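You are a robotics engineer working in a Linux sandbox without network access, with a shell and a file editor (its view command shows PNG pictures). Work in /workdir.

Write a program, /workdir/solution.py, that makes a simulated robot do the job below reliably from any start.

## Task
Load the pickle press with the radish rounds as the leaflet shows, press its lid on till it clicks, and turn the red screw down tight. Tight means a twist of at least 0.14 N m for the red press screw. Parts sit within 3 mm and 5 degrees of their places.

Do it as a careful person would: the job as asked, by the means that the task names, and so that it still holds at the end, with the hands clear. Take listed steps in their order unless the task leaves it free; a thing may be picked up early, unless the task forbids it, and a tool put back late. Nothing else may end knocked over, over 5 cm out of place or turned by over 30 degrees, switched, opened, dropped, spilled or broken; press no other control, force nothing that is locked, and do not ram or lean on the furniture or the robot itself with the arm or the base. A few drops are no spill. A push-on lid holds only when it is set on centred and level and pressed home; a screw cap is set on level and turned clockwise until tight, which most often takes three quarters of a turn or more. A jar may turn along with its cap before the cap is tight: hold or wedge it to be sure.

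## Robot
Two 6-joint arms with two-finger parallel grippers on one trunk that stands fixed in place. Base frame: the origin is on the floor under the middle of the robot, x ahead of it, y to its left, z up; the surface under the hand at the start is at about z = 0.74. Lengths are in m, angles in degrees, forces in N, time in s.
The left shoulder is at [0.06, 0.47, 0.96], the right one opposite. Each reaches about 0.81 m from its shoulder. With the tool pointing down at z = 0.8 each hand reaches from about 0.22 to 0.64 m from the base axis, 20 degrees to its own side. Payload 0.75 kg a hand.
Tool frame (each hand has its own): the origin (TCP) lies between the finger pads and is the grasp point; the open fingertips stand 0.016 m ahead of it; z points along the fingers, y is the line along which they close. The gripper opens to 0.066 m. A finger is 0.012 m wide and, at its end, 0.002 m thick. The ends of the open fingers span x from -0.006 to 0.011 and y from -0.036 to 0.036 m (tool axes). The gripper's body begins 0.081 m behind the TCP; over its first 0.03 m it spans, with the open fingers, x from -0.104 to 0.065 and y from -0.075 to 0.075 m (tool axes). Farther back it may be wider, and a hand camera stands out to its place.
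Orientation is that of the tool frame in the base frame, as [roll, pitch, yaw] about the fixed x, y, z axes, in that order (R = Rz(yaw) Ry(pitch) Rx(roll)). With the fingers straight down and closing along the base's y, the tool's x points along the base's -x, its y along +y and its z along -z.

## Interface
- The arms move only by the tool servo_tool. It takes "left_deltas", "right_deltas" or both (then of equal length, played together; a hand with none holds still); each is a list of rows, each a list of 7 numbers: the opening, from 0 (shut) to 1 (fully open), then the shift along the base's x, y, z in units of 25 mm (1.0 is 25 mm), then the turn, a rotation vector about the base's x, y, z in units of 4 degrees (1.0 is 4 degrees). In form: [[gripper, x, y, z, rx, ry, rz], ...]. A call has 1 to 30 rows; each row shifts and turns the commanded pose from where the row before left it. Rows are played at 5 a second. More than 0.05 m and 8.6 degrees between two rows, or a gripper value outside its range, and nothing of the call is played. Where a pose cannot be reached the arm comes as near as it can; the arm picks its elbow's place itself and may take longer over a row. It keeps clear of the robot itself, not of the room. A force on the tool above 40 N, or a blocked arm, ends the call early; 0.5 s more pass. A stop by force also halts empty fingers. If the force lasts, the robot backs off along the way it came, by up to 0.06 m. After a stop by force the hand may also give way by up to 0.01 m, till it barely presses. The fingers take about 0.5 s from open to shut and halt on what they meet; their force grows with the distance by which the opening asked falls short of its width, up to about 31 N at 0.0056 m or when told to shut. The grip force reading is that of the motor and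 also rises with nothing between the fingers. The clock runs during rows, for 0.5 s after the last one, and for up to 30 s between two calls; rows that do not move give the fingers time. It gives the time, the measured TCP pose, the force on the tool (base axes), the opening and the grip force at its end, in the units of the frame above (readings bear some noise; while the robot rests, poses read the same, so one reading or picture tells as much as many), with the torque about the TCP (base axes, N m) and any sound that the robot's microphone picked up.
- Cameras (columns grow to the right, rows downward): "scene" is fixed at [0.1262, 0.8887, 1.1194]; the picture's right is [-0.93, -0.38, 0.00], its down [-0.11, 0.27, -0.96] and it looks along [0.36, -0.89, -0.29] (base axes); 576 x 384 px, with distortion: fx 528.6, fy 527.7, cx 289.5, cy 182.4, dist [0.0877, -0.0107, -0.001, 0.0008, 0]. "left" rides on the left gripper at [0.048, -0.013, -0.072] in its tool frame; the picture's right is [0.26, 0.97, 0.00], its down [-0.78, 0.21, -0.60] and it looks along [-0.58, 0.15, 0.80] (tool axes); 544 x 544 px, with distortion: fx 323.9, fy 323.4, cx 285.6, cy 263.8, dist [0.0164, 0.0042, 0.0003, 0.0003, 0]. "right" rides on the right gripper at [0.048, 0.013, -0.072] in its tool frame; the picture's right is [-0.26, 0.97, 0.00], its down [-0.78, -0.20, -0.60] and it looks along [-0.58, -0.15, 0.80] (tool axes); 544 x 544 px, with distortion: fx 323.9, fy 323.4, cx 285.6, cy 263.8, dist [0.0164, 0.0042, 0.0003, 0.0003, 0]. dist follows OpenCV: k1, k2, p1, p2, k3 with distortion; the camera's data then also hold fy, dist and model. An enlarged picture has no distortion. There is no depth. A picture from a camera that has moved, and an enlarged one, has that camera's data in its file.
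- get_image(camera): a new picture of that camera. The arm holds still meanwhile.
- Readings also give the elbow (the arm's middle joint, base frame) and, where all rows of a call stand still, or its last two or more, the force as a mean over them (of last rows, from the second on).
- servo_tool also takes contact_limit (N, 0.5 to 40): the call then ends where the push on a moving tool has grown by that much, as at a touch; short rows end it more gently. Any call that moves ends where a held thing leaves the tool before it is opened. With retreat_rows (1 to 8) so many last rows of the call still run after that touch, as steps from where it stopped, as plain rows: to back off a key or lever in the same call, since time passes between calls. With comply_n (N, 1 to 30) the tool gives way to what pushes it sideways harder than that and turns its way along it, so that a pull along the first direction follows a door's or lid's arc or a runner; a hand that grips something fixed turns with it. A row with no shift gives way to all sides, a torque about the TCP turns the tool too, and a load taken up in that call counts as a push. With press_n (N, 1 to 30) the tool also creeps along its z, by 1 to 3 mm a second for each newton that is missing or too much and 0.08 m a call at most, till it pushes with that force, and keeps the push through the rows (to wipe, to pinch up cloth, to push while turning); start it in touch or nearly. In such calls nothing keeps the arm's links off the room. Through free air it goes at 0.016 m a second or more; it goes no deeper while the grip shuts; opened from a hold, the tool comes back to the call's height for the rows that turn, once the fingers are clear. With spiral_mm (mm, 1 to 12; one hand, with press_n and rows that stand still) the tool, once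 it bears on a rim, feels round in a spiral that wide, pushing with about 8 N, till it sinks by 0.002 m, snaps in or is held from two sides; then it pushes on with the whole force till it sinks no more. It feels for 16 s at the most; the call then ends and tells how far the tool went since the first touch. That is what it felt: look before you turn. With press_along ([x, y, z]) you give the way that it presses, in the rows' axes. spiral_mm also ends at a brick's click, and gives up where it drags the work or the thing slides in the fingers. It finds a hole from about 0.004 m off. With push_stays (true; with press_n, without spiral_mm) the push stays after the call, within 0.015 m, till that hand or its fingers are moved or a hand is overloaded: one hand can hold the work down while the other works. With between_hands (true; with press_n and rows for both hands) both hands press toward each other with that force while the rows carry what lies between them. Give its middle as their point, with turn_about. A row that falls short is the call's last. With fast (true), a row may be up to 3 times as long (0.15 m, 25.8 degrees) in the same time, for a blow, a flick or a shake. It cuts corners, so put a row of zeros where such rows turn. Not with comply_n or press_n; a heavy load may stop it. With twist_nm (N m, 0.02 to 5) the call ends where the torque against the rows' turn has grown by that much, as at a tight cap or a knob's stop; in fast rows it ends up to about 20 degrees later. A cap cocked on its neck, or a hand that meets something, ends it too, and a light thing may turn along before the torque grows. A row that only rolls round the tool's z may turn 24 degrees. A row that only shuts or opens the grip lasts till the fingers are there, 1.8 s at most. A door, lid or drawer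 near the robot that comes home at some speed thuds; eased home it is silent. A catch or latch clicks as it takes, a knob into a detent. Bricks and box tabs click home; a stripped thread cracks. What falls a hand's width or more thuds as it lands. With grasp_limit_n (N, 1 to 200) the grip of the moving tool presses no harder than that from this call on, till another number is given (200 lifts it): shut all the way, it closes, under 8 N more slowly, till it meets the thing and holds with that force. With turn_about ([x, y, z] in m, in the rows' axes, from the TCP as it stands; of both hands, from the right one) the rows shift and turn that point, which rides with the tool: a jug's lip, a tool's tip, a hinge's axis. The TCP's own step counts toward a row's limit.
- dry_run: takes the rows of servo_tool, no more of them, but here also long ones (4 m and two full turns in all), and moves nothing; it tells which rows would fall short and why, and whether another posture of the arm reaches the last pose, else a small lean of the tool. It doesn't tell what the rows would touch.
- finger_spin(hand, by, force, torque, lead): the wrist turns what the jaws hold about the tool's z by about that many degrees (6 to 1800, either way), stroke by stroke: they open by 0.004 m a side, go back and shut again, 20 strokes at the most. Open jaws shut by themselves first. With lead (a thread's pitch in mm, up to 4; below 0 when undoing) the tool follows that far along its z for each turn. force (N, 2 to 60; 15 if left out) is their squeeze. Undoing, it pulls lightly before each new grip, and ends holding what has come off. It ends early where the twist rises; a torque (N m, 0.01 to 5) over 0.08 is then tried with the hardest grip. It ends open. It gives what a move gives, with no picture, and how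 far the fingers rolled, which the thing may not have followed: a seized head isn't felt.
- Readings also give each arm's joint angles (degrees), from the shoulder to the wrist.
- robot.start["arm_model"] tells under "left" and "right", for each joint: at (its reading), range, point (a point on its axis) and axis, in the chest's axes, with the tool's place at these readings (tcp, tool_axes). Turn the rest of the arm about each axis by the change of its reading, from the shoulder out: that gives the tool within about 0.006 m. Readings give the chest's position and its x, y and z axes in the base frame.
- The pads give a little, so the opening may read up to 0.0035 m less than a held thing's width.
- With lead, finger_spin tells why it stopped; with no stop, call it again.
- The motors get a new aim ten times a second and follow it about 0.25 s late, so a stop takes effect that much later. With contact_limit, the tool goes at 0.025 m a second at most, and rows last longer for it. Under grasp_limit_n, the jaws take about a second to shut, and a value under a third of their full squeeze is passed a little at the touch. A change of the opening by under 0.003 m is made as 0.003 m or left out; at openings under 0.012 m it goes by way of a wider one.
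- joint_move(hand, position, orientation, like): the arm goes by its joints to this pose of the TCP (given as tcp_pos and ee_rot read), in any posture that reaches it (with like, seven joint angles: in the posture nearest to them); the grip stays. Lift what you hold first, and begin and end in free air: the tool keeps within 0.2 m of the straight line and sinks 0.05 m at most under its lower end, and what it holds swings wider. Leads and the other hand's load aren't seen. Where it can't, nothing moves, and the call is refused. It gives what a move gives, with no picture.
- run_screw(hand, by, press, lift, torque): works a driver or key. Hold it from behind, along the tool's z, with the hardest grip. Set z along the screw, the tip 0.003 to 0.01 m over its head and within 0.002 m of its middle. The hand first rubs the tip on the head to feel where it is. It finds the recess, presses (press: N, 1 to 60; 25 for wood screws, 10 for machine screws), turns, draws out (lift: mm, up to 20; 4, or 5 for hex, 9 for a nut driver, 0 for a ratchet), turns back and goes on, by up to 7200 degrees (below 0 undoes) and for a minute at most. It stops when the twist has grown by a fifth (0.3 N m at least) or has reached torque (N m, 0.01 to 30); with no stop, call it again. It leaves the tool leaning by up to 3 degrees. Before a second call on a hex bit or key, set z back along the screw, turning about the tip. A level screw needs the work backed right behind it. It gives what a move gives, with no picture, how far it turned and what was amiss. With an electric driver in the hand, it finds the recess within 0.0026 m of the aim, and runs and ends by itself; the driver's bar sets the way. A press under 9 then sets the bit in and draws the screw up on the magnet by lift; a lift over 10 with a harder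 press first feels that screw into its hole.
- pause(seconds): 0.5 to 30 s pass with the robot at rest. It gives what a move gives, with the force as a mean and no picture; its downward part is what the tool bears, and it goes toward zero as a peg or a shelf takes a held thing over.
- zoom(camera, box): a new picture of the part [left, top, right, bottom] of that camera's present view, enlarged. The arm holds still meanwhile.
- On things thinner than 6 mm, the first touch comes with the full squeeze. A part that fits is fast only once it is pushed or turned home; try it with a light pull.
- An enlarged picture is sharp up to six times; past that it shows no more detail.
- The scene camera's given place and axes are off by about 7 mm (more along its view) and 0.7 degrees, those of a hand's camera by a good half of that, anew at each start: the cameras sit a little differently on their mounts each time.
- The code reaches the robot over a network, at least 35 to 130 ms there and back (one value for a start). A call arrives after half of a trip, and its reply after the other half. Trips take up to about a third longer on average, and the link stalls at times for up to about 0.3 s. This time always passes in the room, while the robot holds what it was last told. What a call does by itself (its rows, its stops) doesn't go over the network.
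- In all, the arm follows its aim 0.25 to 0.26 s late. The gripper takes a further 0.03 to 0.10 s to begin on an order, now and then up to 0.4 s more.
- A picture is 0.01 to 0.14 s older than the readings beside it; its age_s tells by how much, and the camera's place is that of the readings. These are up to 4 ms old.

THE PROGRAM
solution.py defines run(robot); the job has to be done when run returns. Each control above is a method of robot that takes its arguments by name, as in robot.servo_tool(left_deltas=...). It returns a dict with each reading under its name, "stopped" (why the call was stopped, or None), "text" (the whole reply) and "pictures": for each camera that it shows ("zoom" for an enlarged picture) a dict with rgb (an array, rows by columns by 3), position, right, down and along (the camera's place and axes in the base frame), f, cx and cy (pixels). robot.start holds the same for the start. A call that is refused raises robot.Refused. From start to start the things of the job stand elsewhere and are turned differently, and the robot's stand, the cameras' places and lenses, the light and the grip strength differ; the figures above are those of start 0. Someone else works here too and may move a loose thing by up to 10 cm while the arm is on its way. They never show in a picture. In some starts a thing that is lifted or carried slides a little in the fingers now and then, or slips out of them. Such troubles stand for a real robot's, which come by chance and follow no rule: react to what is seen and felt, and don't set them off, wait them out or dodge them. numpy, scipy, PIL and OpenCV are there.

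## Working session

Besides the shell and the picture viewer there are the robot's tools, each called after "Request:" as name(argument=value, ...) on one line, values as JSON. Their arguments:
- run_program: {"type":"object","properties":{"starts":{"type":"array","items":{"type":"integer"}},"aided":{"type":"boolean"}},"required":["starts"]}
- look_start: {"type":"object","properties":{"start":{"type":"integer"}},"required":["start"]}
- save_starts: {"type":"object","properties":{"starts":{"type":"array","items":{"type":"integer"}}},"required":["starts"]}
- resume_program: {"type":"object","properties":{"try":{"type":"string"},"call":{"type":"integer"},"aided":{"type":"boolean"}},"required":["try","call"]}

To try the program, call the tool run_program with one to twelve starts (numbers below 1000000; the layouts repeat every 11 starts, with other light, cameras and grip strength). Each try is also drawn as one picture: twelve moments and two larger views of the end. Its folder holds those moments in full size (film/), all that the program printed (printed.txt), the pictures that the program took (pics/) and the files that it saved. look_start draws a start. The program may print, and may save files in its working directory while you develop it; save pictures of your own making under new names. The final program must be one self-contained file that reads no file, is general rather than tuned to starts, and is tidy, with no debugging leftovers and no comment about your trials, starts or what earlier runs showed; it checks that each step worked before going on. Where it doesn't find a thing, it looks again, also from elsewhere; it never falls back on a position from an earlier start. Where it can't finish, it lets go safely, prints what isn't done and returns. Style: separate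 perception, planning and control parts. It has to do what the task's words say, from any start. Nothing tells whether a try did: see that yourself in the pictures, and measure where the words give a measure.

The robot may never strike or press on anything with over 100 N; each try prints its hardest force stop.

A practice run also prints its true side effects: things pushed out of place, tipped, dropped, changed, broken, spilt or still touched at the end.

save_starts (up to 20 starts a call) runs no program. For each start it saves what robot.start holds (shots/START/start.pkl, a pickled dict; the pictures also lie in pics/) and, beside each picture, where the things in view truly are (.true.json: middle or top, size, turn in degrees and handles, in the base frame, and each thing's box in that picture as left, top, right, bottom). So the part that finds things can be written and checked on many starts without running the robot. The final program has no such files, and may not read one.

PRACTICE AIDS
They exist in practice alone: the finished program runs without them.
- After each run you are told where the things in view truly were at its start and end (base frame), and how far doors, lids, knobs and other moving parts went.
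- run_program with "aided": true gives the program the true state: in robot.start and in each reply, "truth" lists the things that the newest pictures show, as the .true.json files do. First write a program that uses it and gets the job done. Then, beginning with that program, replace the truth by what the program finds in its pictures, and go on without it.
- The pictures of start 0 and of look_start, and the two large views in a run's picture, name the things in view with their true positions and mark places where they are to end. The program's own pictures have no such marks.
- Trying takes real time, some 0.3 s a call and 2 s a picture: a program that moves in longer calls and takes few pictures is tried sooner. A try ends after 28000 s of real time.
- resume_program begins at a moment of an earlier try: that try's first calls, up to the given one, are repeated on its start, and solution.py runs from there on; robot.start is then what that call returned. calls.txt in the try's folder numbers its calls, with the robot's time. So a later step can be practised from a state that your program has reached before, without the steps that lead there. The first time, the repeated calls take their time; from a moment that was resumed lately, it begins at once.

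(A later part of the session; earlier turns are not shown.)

```bash
cd /workdir && cat src/g_arm.py src/h_job.py
```

```text
# ----------------------------------------------------------------------------
# Control, part 1: an arm with soft joints
# ----------------------------------------------------------------------------
class Setback(Exception):
    """A step went wrong in a way that another try may mend."""


class Unfinished(Exception):
    """The job can't go on."""


class Arm:
    """Drives one arm so that its true joints follow a path.

    The joints droop under the arm's weight, and friction holds each until the
    command leads it by a dead band. So the command is kept ahead by both, and is
    taken back to the band's middle after a move, where the joints don't creep.
    A small Kalman filter learns where the robot's own command lies (six values),
    how it wanders (three) and how wide the bands are (six).
    """
    ROW = np.array([25 * MM] * 3 + [4 * DEG] * 3)
    DROOP = np.array([0, 1.37, 1.05, 6.0, 5.5, 0]) * DEG
    LOADED_BANDS = np.array([0, 0.68, 0, 0, 0, 0]) * DEG
    SCATTER = np.array([0.06, 0.09, 0.13, 0.12, 0.14, 0.16]) * DEG
    WANDER = 0.7 * MM
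    LINK_WEIGHT = 5.0

    def __init__(self, robot, world, hand):
        self.robot, self.world, self.hand = robot, world, hand
        self.chain = world.chains[hand]
        self.bands, self.wander = np.array([0.28, 0.13, 0.47, 0.11, 0.1, 0.3]) * DEG, np.zeros(3)
        self.covariance = np.diag(np.r_[np.zeros(6), np.full(3, self.WANDER),
                                        np.full(6, 0.08 * DEG)] ** 2)
        self.read(robot.start)
        self.opening, self.gripped, self.push, self.heard = self.width, 0.0, 0.0, None
        self.lose_command()

    def read(self, reply):
        self.reply = reply
        self.width = self.world.width[self.hand] = reply[f"{self.hand}_width"]
        self.world.moved(self.hand, self.chain.solve(stated_pose(reply, self.hand)))

    @property
    def readings(self):
        return self.world.angles[self.hand]

    @property
    def angles(self):
        """The joints' true angles, as far as they are known."""
        return self.readings + self.world.error(self.hand)

    @property
    def pose(self):
        return self.world.frame(self.hand)

    def command_for(self, q, ways=0):
        """The command that rests the readings at q after the joints went those ways (-1 to 1)."""
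        torques = self.chain.torques(q)
        if self.push:
            torques = torques + self.push / self.LINK_WEIGHT * self.chain.slopes(q)[2]
        return q - self.DROOP * torques + ways * (self.bands + self.LOADED_BANDS * np.abs(torques))

    def lose_command(self):
        """The robot has set its own command; guess it, and learn it anew from the next moves."""
        self.command = self.command_for(self.readings)
        self.covariance[:6], self.covariance[:, :6] = 0, 0
        self.covariance[:6, :6] = np.diag(sigmas(4, 0.5) ** 2)

    def shift_command(self, step):
        self.command = self.chain.solve(nudged(self.chain.forward(self.command), step))

    def fade(self, distance):
        """The farther the tool goes, the less of the command's wander is left."""
        kept = np.exp(-distance / (40 * MM))
        self.shift_command(np.r_[(kept - 1) * self.wander, np.zeros(3)])
        self.wander = kept * self.wander
        self.covariance[6:9] *= kept
        self.covariance[:, 6:9] *= kept
        self.covariance[6:9, 6:9] += (1 - kept ** 2) * self.WANDER ** 2 * np.eye(3)

    def learn(self, start, goal, ways):
        """Joints that have slid in free air show where the command is, and how wide their band."""
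        slid = (self.readings - start) * ways > 0.3 * DEG
        joints = np.linalg.inv(self.chain.slopes(goal))
        slopes = np.c_[joints, joints[:, :3], -np.diag(ways)][slid]
        expected = slopes @ self.covariance @ slopes.T + np.diag(self.SCATTER[slid] ** 2)
        gain = self.covariance @ slopes.T @ np.linalg.inv(expected)
        limit = 3 * np.sqrt(np.diag(expected))
        step = gain @ np.clip((self.readings - goal)[slid], -limit, limit)
        self.covariance -= gain @ slopes @ self.covariance
        self.shift_command(step[:6] + np.r_[step[6:9], np.zeros(3)])
        self.wander, self.bands = self.wander + step[6:9], self.bands + step[9:]

    def rows_to(self, command):
        """The rows that take the command there; a single one, unless it would be too long."""
        size = offset(self.chain.forward(command), self.chain.forward(self.command)) / self.ROW
        count = 1 + int(np.linalg.norm(size.reshape(2, 3), axis=1).max() / 1.9)
        self.command = command
        return [[min(self.opening / Gripper.OPEN, 1.0), *(size / count).tolist()]] * count

    def still(self, count):
        return self.rows_to(self.command) * count

    def play(self, rows, **options):
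        """Play rows; tell why the robot stopped short, if it did."""
        for first in range(0, len(rows), 30):
            self.read(self.robot.servo_tool(
                **{f"{self.hand}_deltas": rows[first:first + 30]}, **options))
            self.heard = self.heard or self.reply.get("heard")
            short = [key for key in self.reply if "out of reach" in key]
            if self.reply["stopped"] or short:
                self.lose_command()
                self.check_load()
                return self.reply["stopped"] or short[0]
        self.check_load()
        return None

    def check_load(self):
        name = self.world.held(self.hand)
        if name and self.width < 0.5 * self.gripped:
            self.world.attach(name, None)
            raise Setback(f"the {name} slipped out of the fingers")

    def follow(self, path, free=True, **options):
        """Follow a path of true joint angles, through free air or into touch."""
        path = np.array(path) - self.world.error(self.hand)
        rows, start, ways = [], self.readings, np.zeros(6)
        self.fade(np.linalg.norm(offset(self.chain.forward(path[-1]),
                                        self.chain.forward(start))[:3]))
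        goal = turned = start
        for q in path:
            going = np.abs(q - goal) > np.where(np.sign(q - goal) == ways, 0, 0.12 * DEG)
            turned = np.where(going & (np.sign(q - goal) != ways), goal, turned)
            ways, goal = np.where(going, np.sign(q - goal), ways), np.where(going, q, goal)
            rows += self.rows_to(self.command_for(goal, ways))
        stopped = self.play(rows + self.still(2) + self.rows_to(self.command_for(goal)), **options)
        if free and stopped:
            raise Setback(f"the {self.hand} arm was stopped: {stopped}")
        if free:
            self.learn(turned, goal, ways)
        return stopped

    def glide(self, *poses, step=6 * MM, **options):
        """Go slowly along straight lines through the poses."""
        corners = [self.angles] + [self.chain.solve(T) for T in poses]
        return self.follow([q for a, b in zip(corners, corners[1:])
                            for q in path_between(self.chain, a, b, step, 2.5 * DEG)], **options)

    def settle(self, target, across=1.1 * MM, upright=1.4 * MM):
        """Go to the target, and try again while the miss is more than that."""
        for _ in range(7):
            miss = offset(self.pose, target)
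            if np.linalg.norm(miss[:2]) < across and abs(miss[2]) < upright:
                break
            self.glide(target)

    def bear_down(self, target, force):
        """Push straight down with that force on what the tool touches at the target."""
        q, rows = self.chain.solve(target) - self.world.error(self.hand), []
        steps = 2 + int(abs(force - self.push) / 4)
        for self.push in np.linspace(self.push, force, steps)[1:]:
            rows += self.rows_to(self.command_for(q))
        return self.play(rows + self.still(3))

    def open(self, width, rows=3):
        """Set the fingers' gap, in so many even steps."""
        steps = []
        for self.opening in np.linspace(self.width, min(width, Gripper.OPEN), rows + 1)[1:]:
            steps += self.still(1)
        self.play(steps + self.still(1))

    def shut(self, force):
        self.opening = 0.0
        self.play(self.still(3), grasp_limit_n=force)
        self.gripped = self.width

    def roll(self, angle, step, **options):
        """Turn the wrist alone, so far a row; a positive angle is clockwise from above."""
        count = int(np.ceil(abs(angle) / step))
        stopped = self.play([row for _ in range(count) for row in self.rows_to(
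            self.command + np.r_[np.zeros(5), angle / count])] + self.still(2), **options)
        if options:
            self.lose_command()
        return stopped
# ----------------------------------------------------------------------------
# Control, part 2: looking, taking and setting down
# ----------------------------------------------------------------------------
class Worker:
    """The two arms and their cameras, with the skills that every step needs."""
    SURVEY = [(0.24, 0.17), (0.36, 0.06), (0.46, 0.17)]
    WIDER_SURVEY = [(0.22, 0.02), (0.24, 0.31), (0.38, 0.31), (0.52, 0.31), (0.38, 0.17)]
    PARTS = ("lid", "plate", "rack", "tub", *RADISHES, "screw")
    SLID, PUSHED = sigmas(4, 8), sigmas((5, 5, 0), (0, 0, 4))

    def __init__(self, robot):
        self.world = World({hand: Chain(robot.start["arm_model"][hand],
                                        robot.start["chest position"]) for hand in HANDS})
        self.arms = {hand: Arm(robot, self.world, hand) for hand in HANDS}
        self.eyes = Eyes(robot, self.world)
        self.planner = Planner(self.world)

    def overhead(self, hand, x, y, tilt=0.0):
        """A pose high over the table, y to the hand's own side."""
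        side = np.sign(self.world.chains[hand].shoulder[1])
        return tool_pose([x, side * y, TABLE + 0.27], 0.0, tilt)

    def travel(self, hand, target):
        arm = self.arms[hand]
        path = self.planner.route(hand, arm.angles, target)
        if self.planner.crowds(hand, path):
            self.park(other(hand))
        arm.follow(path)

    def park(self, hand):
        arm = self.arms[hand]
        arm.follow(self.planner.route(hand, arm.angles, self.overhead(hand, 0.27, 0.42, 30 * DEG)))

    def look(self, hand, names=None, around=None):
        """Take a picture and track the parts in it; tell which were seen, missed or hidden."""
        view = self.eyes.view(hand, around)
        return {name: view.retrack(name, self.SLID) if self.world.parent[name] in HANDS
                else view.track(name) for name in names or self.world.parts()}

    def calibrate(self):
        for hand in HANDS:
            self.arms[hand].opening = 30 * MM
            self.park(hand)
        for hand in HANDS:
            if not self.eyes.view(hand).fingers():
                self.travel(hand, self.overhead(hand, 0.36, 0.36, 45 * DEG))
                if not self.eyes.view(hand).fingers():
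                    raise Unfinished(f"the {hand} camera doesn't show its fingers")
            self.arms[hand].opening = Gripper.OPEN

    def missing(self):
        return [name for name in self.PARTS if name not in self.world.value]

    def search(self, hand, target):
        """Look from there, and search the picture for the parts that are missing."""
        self.arms[hand].opening = Gripper.OPEN
        self.travel(hand, target)
        view = self.eyes.view(hand)
        for name in self.world.parts():
            view.track(name)
        for _, group in itertools.groupby(self.missing(), kind_of):
            for name in group:
                if not view.find(name):
                    break

    def survey(self):
        """Look over the table until every part has been found."""
        free = [hand for hand in HANDS if not self.world.held(hand)]
        for places in (self.SURVEY, self.WIDER_SURVEY):
            for hand, place in itertools.product(free, places):
                if places is self.SURVEY or self.missing():
                    self.search(hand, self.overhead(hand, *place))
        if self.missing():
            raise Unfinished(f"can't find the {', '.join(self.missing())}")

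    def nearest_free(self, point):
        return sorted((hand for hand in HANDS if not self.world.held(hand)),
                      key=lambda hand: np.linalg.norm(point - self.world.chains[hand].shoulder))

    def relocate(self, name):
        """Find a part again that is not where it was: near its old place first, then anywhere."""
        place = np.r_[self.world.frame(name)[:2, 3], TABLE]
        self.world.forget(name)
        for hand in self.nearest_free(place):
            self.search(hand, self.planner.viewpoint(hand, place, 0.33, 18 * DEG))
            if not self.missing():
                return
        self.survey()

    def relocate_tub(self):
        """Find the tub again, by its lid once that is on; what it holds has gone with it."""
        world, before = self.world, self.world.frame("tub")
        inside = {name: world.value[name] for name in world.parts() if world.parent[name] == "tub"}
        sign, level = ("lid", LEVELS["lid"]) if "lid" in inside else ("tub", 0.0)
        world.forget("tub")
        for hand, slant in itertools.product(self.nearest_free(before[:3, 3]), (18, 35, 5)):
            self.arms[hand].opening = Gripper.OPEN
            self.travel(hand, self.planner.viewpoint(hand, before[:3, 3], 0.36, slant * DEG))
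            if self.eyes.view(hand).find(sign, level):
                found = world.frame(sign)
                turn = wrap(yaw_of(found) - yaw_of(before), np.pi / 2)
                world.set("tub", pose([*found[:2, 3], TABLE], rz(turn) @ before[:3, :3]),
                          sigmas((2, 2, 0.15), (0.08, 0.08, 1)))
                for name, T in inside.items():
                    world.set(name, T, sigmas(0.7, 0.7), "tub")
                self.look(hand)
                return
        raise Unfinished("can't find the tub any more")

    def watch(self, hand, names):
        """Let the other hand's camera see the tub and what is done there."""
        arm = self.arms[other(hand)]
        post = self.planner.viewpoint(arm.hand, carry(self.world.frame("tub"), RIM * UP),
                                      0.37, 48 * DEG)
        if np.linalg.norm(offset(post, arm.pose)[:3]) > 0.02:
            arm.opening = Gripper.OPEN
            arm.follow(self.planner.route(arm.hand, arm.angles, post))
        return self.look(arm.hand, names, around=names[0])

    def hover(self, hand, target):
        """Go to a pose over the tub, and make sure that the tub is there; target tells the pose."""
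        world = self.world
        sign = "lid" if world.parent["lid"] == "tub" else "tub"
        for _ in range(3):
            self.travel(hand, target())
            world.loosen("tub", sigmas((1, 1, 0), (0, 0, 0.7)))
            if world.held(hand):
                world.loosen(world.held(hand), sigmas(0.7, 1.5))
            if self.look(hand)[sign] or self.watch(hand, [sign])[sign]:
                return
            world.loosen("tub", self.PUSHED)
            if not self.watch(hand, [sign])[sign]:
                self.park(hand)
                self.relocate_tub()
        raise Unfinished("the tub doesn't stay in sight")

    def inspect(self, hand, names):
        """Look into the tub from above."""
        self.arms[hand].opening = Gripper.OPEN
        self.hover(hand, lambda: self.planner.viewpoint(
            hand, carry(self.world.frame("tub"), 0.03 * UP), 0.22, 15 * DEG))
        return self.look(hand, names)

    def take(self, name, transfer):
        """Grip a part and lift it."""
        world, hand, grip = self.world, transfer.hand, transfer.grip
        arm = self.arms[hand]

        def target():
            return world.frame(name) @ transfer.grasp

        arm.opening = min((grip.width + 14) * MM, Gripper.OPEN)
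        self.travel(hand, raised(target(), 0.05))
        world.loosen(name, sigmas((1.5, 1.5, 0), (0, 0, 0 if grip.kind == "radish" else 1.5)))
        if not self.look(hand)[name]:
            raise Setback(f"the {name} is not where it was")
        arm.glide(raised(target(), 0.03), raised(target(), 0.008))
        if self.look(hand, [name])[name] is False:
            raise Setback(f"the {name} is not between the fingers")
        arm.settle(target(), across=1.5 * MM)
        arm.shut(grip.force)
        if abs(arm.width / MM - grip.width + 1.5) > 1.5 + 0.12 * grip.width:
            raise Setback(f"the fingers didn't close on the {name}")
        if grip.kind in ("rack", "plate", "lid") and world.parent[name] is None:
            self.planner.vacant.append(world.frame(name)[:2, 3])
        world.attach(name, hand)
        world.loosen(name, sigmas(1.5, 3))
        arm.glide(raised(arm.pose, 0.04))
        self.look(hand, [name])

    def release(self, hand, name, grip, parent):
        arm = self.arms[hand]
        self.world.attach(name, parent)
        arm.open(arm.gripped + (1.3 + 2 * grip.gap) * MM)
        arm.glide(raised(arm.pose, 0.06))

    def put_down(self, name, transfer):
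        """Set the held part down at a stop on its way."""
        world, arm = self.world, self.arms[transfer.hand]

        def tool():
            seat = self.planner.seat(arm.hand, name, transfer.grip, transfer.stop)
            return (transfer.stop if seat is None else seat) @ world.frame(arm.hand, name)

        self.travel(arm.hand, raised(tool(), 0.025))
        self.look(arm.hand)
        arm.glide(raised(tool(), 0.008), tool(), free=False)
        self.release(arm.hand, name, transfer.grip, None)
        world.loosen(name, sigmas(2, 4))
        if not self.look(arm.hand, [name])[name]:
            self.relocate(name)

    def fetch(self, name, goal):
        """Get the part into a hand, in a grip that suits its goal in the tub."""
        for _ in range(3):
            transfer = self.planner.transfer(
                name, self.planner.arriving(name, self.world.frame("tub") @ goal))
            if not np.isfinite(transfer.cost):
                raise Unfinished(f"no hand can bring the {name} to its place")
            self.take(name, transfer)
            if transfer.stop is None:
                return transfer
            self.put_down(name, transfer)
        raise Unfinished(f"the {name} doesn't come to lie so that it can be taken")

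    def seat(self, name, transfer, goal):
        """The held part's pose in the tub that suits its grip."""
        tub = self.world.frame("tub")
        seat = self.planner.seat(transfer.hand, name, transfer.grip, tub @ goal)
        if seat is None:
            raise Setback(f"the {name} sits badly in the fingers")
        return inverse(tub) @ seat

    def let_go(self):
        """Put down what the hands hold, open them and lift them clear."""
        for hand, arm in self.arms.items():
            name = self.world.held(hand)
            if arm.push:
                arm.bear_down(arm.pose, 0.0)
            if name:
                grip = GRIPS[kind_of(name)]
                stops = self.planner.stops(name)
                stop = min(stops, key=lambda T: self.planner.strain(
                    hand, T @ self.world.frame(hand, name)))
                self.put_down(name, Transfer(0.0, hand, grip, None, stop))
            elif arm.pose[2, 3] < TABLE + 0.14:
                arm.open(max(arm.width + 6 * MM, arm.opening))
                arm.glide(raised(arm.pose, 0.06), free=False)
```

```bash
cd /workdir && cat src/i_steps.py dev/full.py dev/logged.py dev/mk.py
```

```text
# ----------------------------------------------------------------------------
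# Control, part 3: the steps of the job
# ----------------------------------------------------------------------------
class Job(Worker):
    """The leaflet's steps, each with its check."""
    DROP = 5 * MM
    RUNNING_TWIST, TIGHT_TWIST = 0.12, 0.25

    def steps(self):
        return [("find the parts", self.prepare),
                ("put the rack in", lambda: self.repeat(self.insert, "rack")),
                ("lay the radish rounds on it", self.load_rounds),
                ("put the plate on them", lambda: self.repeat(self.insert, "plate")),
                ("see that the screw stays in reach", lambda: self.repeat(self.lay_out, "screw")),
                ("set the lid on", lambda: self.repeat(self.insert, "lid")),
                ("press the lid on", lambda: self.repeat(self.press_lid, "lid")),
                ("stand the screw in the lid", lambda: self.repeat(self.stand_screw, "screw")),
                ("turn the screw tight", lambda: self.repeat(self.tighten, "screw"))]

    def prepare(self):
        self.calibrate()
        self.survey()

    def repeat(self, step, name, *arguments):
        """Try a step; after a setback, let go, find the part again and try anew."""
        for _ in range(6):
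            try:
                return step(name, *arguments)
            except Setback as setback:
                print(f"{setback}; trying again")
                self.recover(name)
        raise Unfinished(f"too much went wrong with the {name}")

    def recover(self, name):
        for _ in range(3):
            try:
                self.let_go()
                if name not in self.world.value:
                    self.survey()
                elif self.world.parent[name] is None:
                    self.relocate(name)
                return
            except Setback as setback:
                print(f"{setback}; trying again")

    def insert(self, name):
        """Lower one of the square parts into the tub's mouth."""
        world = self.world
        turn = yaw_of(world.frame(name, "tub"))
        goal = pose(LEVELS[name] * UP, rz(turn - wrap(turn, np.pi / 2)))
        transfer = self.fetch(name, goal)
        hand, arm = transfer.hand, self.arms[transfer.hand]
        seat = self.seat(name, transfer, goal)

        def way():
            tub = world.frame("tub")
            poses = funnel(tub @ seat, tub, arm.chain.bearing(tub[:3, 3]),
                           (4 if name == "lid" else 8) * DEG)
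            return [T @ world.frame(hand, name) for T in poses]

        for _ in range(3):
            self.hover(hand, lambda: raised(way()[0], 0.025))
            self.watch(hand, ["tub", name])
            arm.glide(way()[0])
            self.watch(hand, ["tub", name])
            self.look(hand, [name, "tub"])
            arm.glide(way()[1], step=3 * MM, free=False)
            arm.glide(*way()[2:5], step=2 * MM, free=False)
            if self.follows(arm, way()[4], 4 * MM):
                arm.glide(way()[5], step=3 * MM, free=False)
                world.loosen(name, sigmas(1, 2))
                self.look(hand, [name])
                if self.rests(name, seat, 3.5 * MM, 3 * DEG):
                    break
            arm.glide(raised(arm.pose, 0.02), free=False)
        else:
            raise Setback(f"the {name} doesn't go into the tub")
        self.release(hand, name, transfer.grip, "tub")
        world.set(name, seat, sigmas(1, 1), "tub")
        if self.inspect(hand, [name])[name] is False or not self.rests(name, seat, 3 * MM, 3 * DEG):
            world.attach(name, None)
            raise Setback(f"the {name} doesn't lie level in the tub")

    def follows(self, arm, target, slack):
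        """Whether the hand has come down to the target."""
        return offset(arm.pose, target)[2] < slack

    def rests(self, name, seat, slack, tilt):
        """Whether the part is level and as deep in the tub as its seat."""
        T = self.world.frame(name, "tub")
        return abs(T[2, 3] - seat[2, 3]) < slack and tilt_of(T) < tilt

    def place_of(self, quarter):
        """A round's place in the tub; the rack has a little play there."""
        return pose([*(quarter + self.world.frame("rack", "tub")[:2, 3] / 2), LEVELS["radish"]])

    def load_rounds(self):
        rounds, places = list(RADISHES), [self.place_of(quarter) for quarter in QUARTERS]
        while rounds:
            index, place = self.planner.next_round(rounds, [
                self.world.frame("tub") @ raised(place, self.DROP) for place in places])
            self.repeat(self.lay_round, rounds.pop(index), places.pop(place))

    def lay_round(self, name, place):
        world = self.world
        if world.parent[name] is None:
            transfer = self.fetch(name, raised(place, self.DROP))
            hand, arm = transfer.hand, self.arms[transfer.hand]

            def tool(height):
                return raised(world.frame("tub") @ seat @ world.frame(hand, name), height)

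            seat = self.seat(name, transfer, raised(place, self.DROP))
            self.hover(hand, lambda: tool(0.07))
            seat = self.seat(name, transfer, raised(place, self.DROP))
            arm.glide(tool(0.05), tool(0.022))
            self.look(hand)
            arm.glide(tool(0.012), tool(0.0), step=3 * MM)
            world.loosen(name, sigmas(0.7, 2))
            self.look(hand)
            arm.settle(tool(0.0), across=0.9 * MM)
            self.release(hand, name, transfer.grip, "tub")
            world.set(name, place, sigmas((2.5, 2.5, 0.5), (1, 1, 0.1)), "tub")
        for _ in range(4):
            if not self.inspect(self.nearest_free(world.frame(name)[:3, 3])[0], [name])[name]:
                world.attach(name, None)
                raise Setback(f"the {name} doesn't lie flat in its quarter")
            if np.linalg.norm(offset(world.frame(name, "tub"), place)[:2]) < 1.7 * MM:
                return
            self.drag(name, place)
        raise Setback(f"the {name} is still off its place")

    def drag(self, name, place):
        """Slide a round to its place, with the fingertips resting on its top."""
        world, width = self.world, 14 * MM
        hand, tool = self.planner.pointing(carry(world.frame(name), 22 * MM * UP), width, name,
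                                           tilts=range(0, 26, 5))
        if hand is None:
            raise Unfinished(f"no hand can straighten the {name}")
        arm, tool = self.arms[hand], inverse(world.frame("tub")) @ tool
        arm.opening = width
        self.hover(hand, lambda: raised(world.frame("tub") @ tool, 0.05))
        arm.glide(raised(world.frame("tub") @ tool, 0.004))
        arm.bear_down(world.frame("tub") @ tool, 4.0)
        for _ in range(4):
            miss = offset(world.frame("tub") @ place, world.frame(name)) * [1, 1, 0, 0, 0, 0]
            if np.linalg.norm(miss) < 0.8 * MM:
                break
            arm.glide(nudged(arm.pose, miss), free=False)
            world.loosen(name, sigmas((2, 2, 0), 0))
            if not self.look(hand)[name]:
                break
        arm.bear_down(arm.pose, 0.0)
        arm.glide(raised(arm.pose, 0.05))
        world.loosen(name, sigmas((1.5, 1.5, 0), 0))

    def lay_out(self, name):
        transfer = self.planner.early_transfer()
        if transfer:
            self.take(name, transfer)
            self.put_down(name, transfer)

    def press_lid(self, name):
        """Press beside the lid's boss with both fingertips, harder and harder, till it clicks."""
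        world, width = self.world, 52 * MM
        hand, tool = self.planner.pointing(carry(world.frame(name), 11.9 * MM * UP), width, name,
                                           tilts=range(0, 21, 5))
        if hand is None:
            raise Unfinished("no hand can press on the lid")
        arm, tool = self.arms[hand], inverse(world.frame("tub")) @ tool
        arm.opening = width
        self.hover(hand, lambda: raised(world.frame("tub") @ tool, 0.035))
        tool = world.frame("tub") @ tool
        arm.settle(raised(tool, 0.003))
        arm.heard = None
        for force in range(12, 45, 4):
            if arm.bear_down(tool, force) or arm.heard:
                break
        clicked = arm.heard
        arm.bear_down(tool, 0.0)
        arm.glide(raised(tool, 0.04))
        if not clicked:
            raise Setback("the lid didn't click")

    def screw_pose(self, height):
        return pose([*self.world.frame("lid", "tub")[:2, 3], height])

    def stand_screw(self, name):
        """Set the screw into the lid's hole, where it stands on its thread."""
        world, goal = self.world, self.screw_pose(LEVELS[name])
        transfer = self.fetch(name, goal)
        hand, arm = transfer.hand, self.arms[transfer.hand]

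        def tool(height):
            return raised(world.frame("tub") @ seat @ world.frame(hand, name), height)

        for _ in range(3):
            seat = self.seat(name, transfer, goal)
            self.hover(hand, lambda: tool(0.053))
            seat = self.seat(name, transfer, self.screw_pose(LEVELS[name]))
            arm.glide(tool(0.032))
            self.watch(hand, [name, "lid"])
            self.look(hand)
            arm.settle(tool(0.031))
            arm.glide(tool(0.019), step=2 * MM, free=False)
            if self.follows(arm, tool(0.019), 3.5 * MM):
                arm.glide(tool(0.001), step=3 * MM, free=False)
                world.loosen(name, sigmas(1, 3))
                self.look(hand, [name])
                if self.rests(name, seat, 5 * MM, 6 * DEG):
                    break
            arm.glide(raised(arm.pose, 0.03), free=False)
        else:
            raise Setback("the screw doesn't go into the lid")
        self.release(hand, name, transfer.grip, "tub")
        world.set(name, self.screw_pose(LEVELS[name]) @ pose(rotation=rz(yaw_of(
            world.frame(name, "tub")))), sigmas((0.4, 0.4, 1), (0.7, 0.7, 6)), "tub")
        if not self.inspect(hand, [name])[name]:
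            world.attach(name, None)
            raise Setback("the screw doesn't stand in the lid")

    def tighten(self, name):
        """Turn the screw down stroke by stroke. Bearing down on it holds the tub on the table."""
        world = self.world
        hand, _ = self.planner.pointing(world.frame(name)[:3, 3], Gripper.OPEN, name)
        if hand is None:
            raise Unfinished("no hand can turn the screw")
        arm = self.arms[hand]

        def grasp():
            return self.planner.knob_grasp(hand)

        arm.opening = Gripper.OPEN
        self.hover(hand, lambda: raised(grasp(), 0.025))
        for _ in range(16):
            arm.glide(raised(grasp(), 0.002))
            arm.settle(grasp())
            arm.shut(200)
            if abs(arm.width - 45 * MM) > 4 * MM:
                raise Setback("the fingers didn't close on the screw's knob")
            start = arm.angles[5]
            arm.bear_down(grasp(), 20.0)
            tight = False
            if arm.roll(155 * DEG - start, 7 * DEG, twist_nm=self.RUNNING_TWIST):
                arm.bear_down(arm.pose, 20.0)
                tight = arm.roll(min(40 * DEG, 172 * DEG - arm.angles[5]), 0.6 * DEG,
                                 twist_nm=self.TIGHT_TWIST)
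            turned = arm.angles[5] - start
            arm.bear_down(arm.pose, 0.0)
            arm.open(Gripper.OPEN)
            world.value[name] = world.value[name] @ pose(-turned / 2 / np.pi * 1.8 * MM * UP,
                                                         rz(-turned))
            world.loosen(name, sigmas((0, 0, 0.5), (0, 0, 5)))
            world.loosen("tub", sigmas((2, 2, 0), (0, 0, 3)))
            arm.glide(raised(arm.pose, 0.012))
            arm.roll(-(arm.angles[5] + 130 * DEG), 7.5 * DEG)
            seen = self.look(hand, ["lid", name])
            if not all(seen.values()):
                raise Setback("the screw or the lid is not where it was")
            if tight and abs(world.frame(name, "tub")[2, 3] - SCREW_HOME) < 2.5 * MM:
                return
        raise Unfinished("the screw doesn't get tight")


def run(robot):
    job = Job(robot)
    steps = job.steps()
    try:
        while steps:
            steps[0][1]()
            steps.pop(0)
    except (Unfinished, Setback, robot.Refused) as trouble:
        print(f"Stopped: {trouble}. Not done: {'; '.join(title for title, _ in steps)}.")
    else:
        print("The press is loaded, its lid has clicked and the screw is tight.")
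    try:
        job.let_go()
        for hand in HANDS:
            job.park(hand)
    except (Unfinished, Setback, robot.Refused) as trouble:
        print(f"The hands may not be clear: {trouble}.")
import builtins as _bi
def print(*a): P('PRINT',*a); _bi.print(*a)
def _wrap(cls,name,after=None,before=None):
    f=getattr(cls,name)
    def g(self,*a,**k):
        if before: before(self,*a,**k)
        r=f(self,*a,**k)
        if after: after(self,r,*a,**k)
        return r
    setattr(cls,name,g)
def _n(): return f'[{_R[0].n}]'
_wrap(Worker,'take',before=lambda s,n,t:P(_n(),'TAKE',n,'%.1f'%t.cost,t.hand,t.grip.kind,'head',round(heading_of(t.grasp)/DEG),'vert',round(np.arccos(-(s.world.frame(n)@t.grasp)[2,2])/DEG),'stop' if t.stop is not None else ''),
      after=lambda s,r,n,t:P(_n(),'  took',s.arms[t.hand].width,U(s.world.frame(t.hand,n),t.grasp)))
for _m in('relocate','relocate_tub','drag','put_down','survey','let_go'): _wrap(Worker if hasattr(Worker,_m) else Job,_m,before=lambda s,*a,_m=_m:P(_n(),_m.upper(),*[x for x in a if isinstance(x,str)]))
_wrap(Job,'follows',after=lambda s,r,arm,t,sl:P(_n(),'  follows',r,U(arm.pose,t)))
_wrap(Job,'rests',after=lambda s,r,n,seat,*a:P(_n(),'  rests',r,U(s.world.frame(n,'tub'),seat)))
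_wrap(Worker,'inspect',after=lambda s,r,h,names:P(_n(),'  inspect',r,[U(s.world.frame(n,'tub')) for n in names]))
_wrap(Arm,'roll',after=lambda s,r,a,st,**k:k and P(_n(),'  roll',round(a/DEG),round(s.angles[5]/DEG),r,s.reply[s.hand+'_wrist_torque'][2],s.reply[s.hand+'_force'],'z %.1f'%(s.world.frame('screw','tub')[2,3]/MM),'tub',U(s.world.frame('tub'))[[0,1,5]]))
_wrap(Arm,'bear_down',after=lambda s,r,t,f:f and P(_n(),'  bear',f,r,s.reply[s.hand+'_force'],U(s.pose,t)[:3]))
_wrap(Job,'repeat',before=lambda s,step,n,*a:_R[0].mark(s,f'{step.__name__} {n}'))
def experiment(R):
    try: real_run(R)
    finally: P('END',R.n)
import pickle as _pk, time as _tm, base64 as _b64, zlib as _zl, traceback as _tb
np.set_printoptions(precision=2,suppress=True,linewidth=200)
_out=[]
def P(*a): _out.append(' '.join(str(x) for x in a))
def U(T,S=None): return np.round(offset(T,np.eye(4) if S is None else S)/sigmas(1,1),1)
class Logged:
    def __init__(s,r):
        s._r=r; s.start=r.start; s.Refused=r.Refused; s.log=[]; s.n=0; s.tag=None; s.marks={}
        s.log.append(s._strip(r.start,'start',{}))
    def _strip(s,r,name,k):
        e={a:b for a,b in r.items() if a!='pictures'}; e['name']=name; e['args']=k; e['n']=s.n; e['tag']=s.tag
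        e['pics']={c:{a:b for a,b in p.items() if a!='rgb'} for c,p in r.get('pictures',{}).items()}
        return e
    def __getattr__(s,name):
        f=getattr(s._r,name)
        def g(**k):
            r=f(**k); s.n+=1; s.log.append(s._strip(r,name,k))
            odd={a:b for a,b in r.items() if b is not None and not a.startswith(('left_','right_','chest')) and a not in('text','time','pictures','truth','taken') and 'joints allow' not in a and 'times; it has' not in a}
            if odd: P(f'  [{s.n}] {name}',odd)
            return r
        return g
    def mark(s,job,label):
        st={'n':s.n,'world':{k:v for k,v in vars(job.world).items() if k!='chains'},'shoulders':{h:c.shoulder for h,c in job.world.chains.items()},
            'arms':{h:{k:v for k,v in vars(a).items() if k not in('robot','world','chain','reply')} for h,a in job.arms.items()},
            'mounts':job.eyes.mounts,'lenses':{h:{k:v for k,v in vars(l).items() if k not in('rgb','smooth','open')} for h,l in job.eyes.lenses.items()},
            'planner':{k:v for k,v in vars(job.planner).items() if k!='world'},'job':{k:v for k,v in vars(job).items() if k not in('robot','world','arms','eyes','planner')}}
        s.marks[label]=_pk.dumps(st); P(f'MARK {label} call {s.n}')
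    def restore(s,cls,blob):
        st=_pk.loads(_zl.decompress(_b64.b64decode(blob))); s.n=st['n']
        def make(c,d): o=c.__new__(c); vars(o).update(d); return o
        w=make(World,st['world']); w.chains={h:make(Chain,{'shoulder':p}) for h,p in st['shoulders'].items()}
        job=s.job=make(cls,st["job"]); job.robot=s; job.world=w
        job.arms={h:make(Arm,dict(d,robot=s,world=w,chain=w.chains[h],reply=s.start)) for h,d in st['arms'].items()}
        job.eyes=make(Eyes,dict(robot=s,world=w,mounts=st['mounts'],lenses={h:make(Picture,d) for h,d in st['lenses'].items()}))
        job.planner=make(Planner,dict(st['planner'],world=w)); return job
    def save(s):
        if getattr(s._r,'offline',False) is True: return
        _pk.dump(s.log,open('log.pkl','wb')); _pk.dump(s.marks,open('marks.pkl','wb')); open('out.txt','w').write('\n'.join(_out)+'\n')
_track=View.track
_fits=[]
def _tr(self,name):
    w=self.world; T0=w.frame(name,self.camera); f0=self.fit; got=[]
    self.fit=lambda *a:got.append(f0(*a)) or got[-1]
    r=_track(self,name); del self.fit; f=got[0]
    _fits.append((_R[0].n,self.picture,name,f,r)) if getattr(_R[0]._r,'offline',False) is True else None
    if r is not None: P(f'    [{_R[0].n}] {self.hand} sees {name}: {r} {f.count}/{f.expected} s={getattr(f,"surprise",-1):.0f}',U(f.T,T0))
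    return r
View.track=_tr
_R=[None]
def run(robot):
    robot=_R[0]=Logged(robot)
    try: experiment(robot)
    except Exception:
        P(_tb.format_exc()); print(_tb.format_exc()[-400:])
    finally: robot.save()
# usage: mk.py dev/eN.py [run_folder mark]  -> solution.py
import sys,glob,pickle,base64,zlib
src=[open(f).read().rstrip('\n')+'\n' for f in sorted(glob.glob('/workdir/src/*.py'))]
s='\n\n'.join(src)
if len(sys.argv)>1:
    blob=None
    if len(sys.argv)>3:
        m=pickle.load(open(sys.argv[2]+'/marks.pkl','rb'))[sys.argv[3]]; blob=base64.b64encode(zlib.compress(m)).decode(); print('resume at call',pickle.loads(m)['n'])
    s=s.replace('\ndef run(robot):','\ndef real_run(robot):')+'\n'+open('/workdir/dev/logged.py').read()+f'\nBLOB={blob!r}\n'+open(sys.argv[1]).read()
compile(s,'solution.py','exec')
open('/workdir/solution.py','w').write(s)
```

```bash
cd /workdir && ls runs/027_start5 | head -20; grep -v "sees.*True" runs/027_start5/out.txt | cut -c1-190 | tail -60
```

```text
calls.txt
film
film.png
log.pkl
marks.pkl
out.txt
pics
printed.txt
solution.py
    [232] right sees rack: False 7/42 s=3 [-0.3 -0.  -0.2  0.   0.  -0. ]
[234]   bear 4.0 None [5.9, 6.8, 3.9] [-0.4  0.2  1.4]
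    [236] right sees tub: False 57/92 s=1 [ 0.6  0.3 -0.1 -0.   0.   0.1]
    [236] right sees radish 1: False 24/50 s=0 [ 0.5  0.3  0.4  0.1 -0.  -0. ]
    [240] right sees rack: False 7/61 s=1 [ 0.2  0.  -0.1 -0.1  0.  -0.1]
    [240] right sees screw: False 0/27 s=0 [-0.  0. -0.  0.  0.  0.]
[241]   inspect {'radish 1': True} [array([-28.8,  25.6,  10.3,   0.2,  -1.2,  -0. ])]
[241] DRAG radish 1
    [243] right sees rack: False 9/39 s=4 [-0.4  0.   0.3  0.  -0.1  0.1]
    [243] right sees lid: False 17/38 s=5 [-0.5  0.1  0.3 -0.1  0.2 -0.3]
[245]   bear 4.0 None [0.9, -0.6, 2.8] [-1.3  1.6  3.3]
    [247] right sees radish 1: False 35/61 s=11 [ 1.2 -0.   1.5  0.1 -0.  -0. ]
    [251] right sees rack: False 8/69 s=1 [ 0.1  0.1 -0.1 -0.1  0.  -0. ]
    [251] right sees screw: False 0/28 s=0 [ 0.  0.  0. -0. -0. -0.]
[252]   inspect {'radish 1': True} [array([-27.8,  26.7,  10.2,   0.2,  -1.2,  -0. ])]
[252] DRAG radish 1
    [254] right sees rack: False 6/39 s=2 [-0.3  0.  -0.2  0.   0.   0. ]
[256]   bear 4.0 None [7.1, 8.6, 2.4] [-1.6  0.9  1.2]
    [258] right sees tub: False 56/88 s=0 [0.3 0.2 0.1 0.  0.  0.1]
    [258] right sees radish 1: False 23/49 s=1 [ 0.7  0.3  0.8  0.1 -0.  -0. ]
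    [262] right sees rack: False 9/67 s=1 [ 0.1  0.1 -0.2 -0.1 -0.  -0. ]
    [262] right sees screw: False 0/26 s=0 [-0.  0. -0. -0.  0.  0.]
[263]   inspect {'radish 1': True} [array([-28. ,  26.9,  10.2,   0.2,  -1.3,  -0. ])]
MARK insert plate call 263
[263] TAKE plate 0.2 right plate head 80 vert 10 
[271]   took 0.0266 [ 0.4  1.   0.6  0.2 -0.1 -0. ]
[281]   follows True [-1.1  0.9  0.7  0.1 -0.  -0.4]
[283]   rests True [-2.  -0.1  0.2 -0.2  0.3 -0.2]
    [288] right sees screw: False 0/26 s=0 [-0.1  0.  -0.   0.  -0.   0. ]
[289]   inspect {'plate': True} [array([  1.4,   0.3,  30.8,  -1.1,   1.4, -89.8])]
[289]   rests True [ 1.4  0.3 -1.2  0.2  1.6  0.2]
MARK lay_out screw call 289
[289] TAKE screw 8.6 right shank head 50 vert 42 stop
    [291] right sees screw: False 0/74 s=0 [ 0.   0.9  0.2  0.1  0.  -0.1]
PRINT the screw is not where it was; trying again
[291] LET_GO
[293] RELOCATE screw
    [295] right sees rack: False 0/26 s=0 [ 0.  0.  0. -0.  0. -0.]
MARK insert lid call 295
[295] TAKE lid 1.1 left lid head 20 vert 25 
[304]   took 0.0356 [ 0.3  0.1  0.8 -0.1 -0.1 -0. ]
[314]   follows True [-0.6 -1.   2.  -0.   0.1  0.1]
[316]   rests True [-0.8 -2.   2.8 -0.   0.1  0.1]
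[322]   inspect {'lid': True} [array([  0.1,  -0.4,  60. ,   0.4,  -0.2, -90.3])]
[322]   rests True [ 0.1 -0.4  0.7  0.1 -0.4 -0.3]
MARK press_lid lid call 322
[333]   bear 12 None [3.7, 5.4, 11.8] [-0.7  1.4  0.8]
  [334] servo_tool {'heard': 'snap'}
[334]   bear 16 None [-1.8, -2.3, 16.1] [-0.9  1.2 -0. ]
MARK stand_screw screw call 336
[336] TAKE screw 6.5 right shank head 70 vert 21 stop
[346]   took 0.0122 [-0.5 -1.   0.8  0.2  0.   1.2]
[346] PUT_DOWN screw
    [348] right sees screw: False 58/93 s=78 [ 0.  -0.6  1.  -2.1  0.9  0.6]
    [352] right sees screw: False 29/96 s=2 [ 1.3  2.3  0.4 -2.5 -2.6 -0.9]
[352] RELOCATE screw
[359] SURVEY
PRINT Stopped: can't find the screw. Not done: stand the screw in the lid; turn the screw tight.
[394] LET_GO
END 396
```

```bash
cd /workdir && grep -v "sees.*True" runs/027_start7/out.txt | cut -c1-190 | tail -40; cat dev/replay.py
```

```text
[344] PUT_DOWN screw
    [350] right sees screw: False 1/79 s=3 [-1.8  1.  -0.3  1.7  4.9 -2.1]
[350] RELOCATE screw
[356] SURVEY
[380] TAKE screw 2.5 right screw head 90 vert 38 
    [383] right sees screw: False 88/91 s=61 [ 2.   3.5 -1.7  7.7 -2.2 -0. ]
PRINT the screw is not where it was; trying again
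[383] LET_GO
[385] RELOCATE screw
[388] TAKE screw 2.8 right screw head 90 vert 36 
    [392] right sees screw: False 87/91 s=95 [ 2.4  4.6 -1.8 10.6 -3.7  2.7]
PRINT the screw is not where it was; trying again
[392] LET_GO
[394] RELOCATE screw
[397] TAKE screw 2.8 right screw head 90 vert 37 
    [401] right sees screw: False 89/92 s=106 [ 1.7  3.1 -1.5 11.2 -3.9  2.1]
PRINT the screw is not where it was; trying again
[401] LET_GO
[403] RELOCATE screw
[409] SURVEY
[433] TAKE screw 2.4 right screw head 90 vert 36 
    [436] right sees screw: False 84/89 s=45 [ 1.4  2.2 -1.5  6.2 -2.2 -3.5]
PRINT the screw is not where it was; trying again
[436] LET_GO
[438] RELOCATE screw
[441] TAKE screw 3.6 right screw head 90 vert 37 
    [445] right sees screw: False 88/92 s=98 [ 1.9  5.2 -1.6 11.4 -3.4  5. ]
PRINT the screw is not where it was; trying again
[445] LET_GO
[447] RELOCATE screw
[453] SURVEY
[477] TAKE screw 2.6 right screw head 90 vert 34 
    [480] right sees screw: False 88/92 s=82 [ 1.4  2.4 -1.6  9.1 -1.6  2.9]
PRINT the screw is not where it was; trying again
[480] LET_GO
[482] RELOCATE screw
[488] SURVEY
PRINT Stopped: can't find the screw. Not done: stand the screw in the lid; turn the screw tight.
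[523] LET_GO
END 525
# usage: replay.py run_folder [call numbers to draw...]  (replays the present solution.py on the logged replies)
import sys,pickle,glob,os,numpy as np,cv2
from PIL import Image
sys.path.insert(0,'/workdir/dev')
def draw(G,pic,fits,sc=1):
    im=cv2.resize(pic.rgb,None,fx=sc,fy=sc,interpolation=cv2.INTER_CUBIC)
    for F in fits:
        if not hasattr(F,'match'): continue
        o=F.outline
        for p,m,sg in zip(pic.project(G['carry'](F.T,o.shape.points[o.index])),F.match,o.signed):
            cv2.circle(im,tuple(np.round(((p+.5)*sc-.5)*8).astype(int)),7,((0,255,0) if sg else (0,0,255)) if m>0.25 else ((255,0,0) if sg else (255,128,255)),-1,cv2.LINE_AA,3)
        for p in pic.project(G['carry'](F.T,o.shape.dots[F.dot_index])): cv2.circle(im,tuple(np.round(((p+.5)*sc-.5)*8).astype(int)),10,(0,255,255),-1,cv2.LINE_AA,3)
    return im
class Stop(BaseException): pass
class Fake:
    offline=True
    class Refused(Exception): pass
    def __init__(s,run,until=10**9):
        s.log=pickle.load(open(run+'/log.pkl','rb')); s.k=0; s.until=until
        fs=sorted(glob.glob(run+'/pics/*.png'),key=lambda f:int(os.path.basename(f).split('_')[0])); s.first=[f for f in fs if os.path.basename(f).startswith('000')]
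        es=[e for e in s.log[1:] if e['name'] in('get_image','zoom')]
        for e,f in zip(es[::-1],fs[::-1]): e['file']=f
        s.start=s.reply(s.log[0])
    def reply(s,e):
        r={k:v for k,v in e.items() if k not in('name','args','n','tag','pics','file')}; r['pictures']={}
        for c,p in e['pics'].items():
            f=e.get('file') or [f for f in s.first if c in os.path.basename(f)]
            if f: r['pictures'][c]=dict(p,rgb=np.array(Image.open(f if isinstance(f,str) else f[0]).convert('RGB')))
        return r
    def __getattr__(s,name):
        def g(**k):
            s.k+=1
            if s.k>=len(s.log) or s.log[s.k]['name']!=name or s.log[s.k]['n']>s.until: print('replay ends at',s.k,name); raise Stop
            return s.reply(s.log[s.k])
        return g
def replay(run,until=10**9,patch=None):
    G={}; exec(compile(open('/workdir/solution.py').read(),'/workdir/solution.py','exec'),G)
    if patch: patch(G)
    try: G['run'](Fake(run,until))
    except Stop: pass
    return G
def sheet(G,calls,out='/workdir/tmp/m.png',cols=3,sc=1):
    ims=[]
    for n in calls:
        fs=[f for f in G['_fits'] if f[0]==n]
        if not fs: continue
        im=draw(G,fs[0][1],[f[3] for f in fs],sc); cv2.putText(im,str(n),(4,18),0,.6,(255,255,0),2); ims.append(im)
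    cols=min(cols,len(ims)); ims+=[ims[0]*0]*(-len(ims)%cols)
    Image.fromarray(np.vstack([np.hstack(ims[i:i+cols]) for i in range(0,len(ims),cols)])).save(out)
if __name__=='__main__':
    calls=[int(a) for a in sys.argv[2:]]
    G=replay(sys.argv[1],max(calls) if calls else 10**9)
    if calls: sheet(G,calls)
    else: print('\n'.join(G['_out']))
```

```bash
cd /workdir && ls runs/027_start5/pics | tail -50 | tr '\n' ' '; echo; cat tmp/mont.py; grep -n "\[34[0-9]\]\|\[35[0-2]\]" runs/027_start5/out.txt | cut -c1-170; grep -n "\[33[0-9]\]\|\[34[0-9]\]\|\[350\]" runs/027_start7/out.txt | cut -c1-170
```

```text
366_left.json 366_left.png 369_right.json 369_right.png 383_right.json 383_right.png 385_right.json 385_right.png 391_right.json 391_right.png 393_right.json 393_right.png 398_right.json 398_right.png 402_left.json 402_left.png 405_right.json 405_right.png 408_left.json 408_left.png 411_left.json 411_left.png 413_left.json 413_left.png 415_right.json 415_right.png 418_right.json 418_right.png 420_right.json 420_right.png 422_left.json 422_left.png 424_left.json 424_left.png 426_left.json 426_left.png 429_left.json 429_left.png 431_left.json 431_left.png 434_right.json 434_right.png 436_right.json 436_right.png 438_right.json 438_right.png 440_right.json 440_right.png 442_right.json 442_right.png 
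import sys
from PIL import Image, ImageDraw
def mont(files,out,cols=3,scale=1.0):
    ims=[Image.open(f).convert('RGB') for f in files]
    ims=[i.resize((int(i.width*scale),int(i.height*scale)),Image.LANCZOS) for i in ims]
    w=max(i.width for i in ims);h=max(i.height for i in ims)
    rows=(len(ims)+cols-1)//cols
    W=Image.new('RGB',(w*cols,h*rows))
    for k,i in enumerate(ims):
        d=ImageDraw.Draw(i); t='/'.join(files[k].split('/')[-3::2]); d.rectangle([0,0,6*len(t)+4,12],fill='black'); d.text((2,0),t,fill='yellow')
        W.paste(i,(w*(k%cols),h*(k//cols)))
    W.save(out)
if __name__=='__main__':
    mont(sys.argv[4:],sys.argv[1],int(sys.argv[2]),float(sys.argv[3]))
514:    [340] right sees screw: True 93/111 s=1 [ 0.5 -0.2 -0.1 -0.  -0.1  0.1]
515:    [346] right sees screw: True 79/96 s=0 [-0.2  0.  -0.1  0.3  0.9  0.6]
516:[346]   took 0.0122 [-0.5 -1.   0.8  0.2  0.   1.2]
517:[346] PUT_DOWN screw
518:    [348] right sees screw: False 58/93 s=78 [ 0.  -0.6  1.  -2.1  0.9  0.6]
519:    [348] right sees screw: True 88/100 s=0 [-0.1 -0.8  1.  -2.8  1.7  0.6]
520:    [352] right sees screw: False 29/96 s=2 [ 1.3  2.3  0.4 -2.5 -2.6 -0.9]
521:[352] RELOCATE screw
521:    [330] right sees lid: True 116/116 s=1 [-0.   0.2 -0.8  0.1 -0.1  0. ]
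522:[333]   bear 12 None [3.1, 1.5, 12.4] [0.5 0.6 1. ]
523:  [334] servo_tool {'heard': 'snap'}
524:[334]   bear 16 None [-3.7, -4.1, 15.4] [0.3 0.5 0. ]
526:[336] TAKE screw 7.1 right faces head 20 vert 24 stop
527:    [338] right sees screw: True 72/84 s=3 [-0.   1.1 -1.2 -0.1 -0.1 -0.1]
528:    [340] right sees screw: True 64/97 s=2 [-0.1  0.7 -0.5  0.1 -0.1 -0.1]
529:    [344] right sees screw: False 39/79 s=18 [-3.5  3.3 -0.5  0.6 -4.3  7.1]
530:    [344] right sees screw: True 43/71 s=3 [ -3.2   3.6  -0.8 -11.5  -1.2   5.2]
531:[344]   took 0.0151 [ 5.  -0.5 -5.  -1.8  7.5 -9.8]
532:[344] PUT_DOWN screw
533:    [346] right sees screw: True 42/71 s=0 [ 0.  -0.  -0.1  0.2 -0.  -0.1]
534:    [350] right sees screw: False 1/79 s=3 [-1.8  1.  -0.3  1.7  4.9 -2.1]
535:[350] RELOCATE screw
```

```bash
cd /workdir && export OMP_NUM_THREADS=1 && time python3 dev/replay.py runs/027_start5 338 340 346 348 352 354
```

```text
the radish 1 is still off its place; trying again
the screw is not where it was; trying again
replay ends at 355 servo_tool
real	0m56.813s
user	0m46.889s
sys	0m9.768s
```

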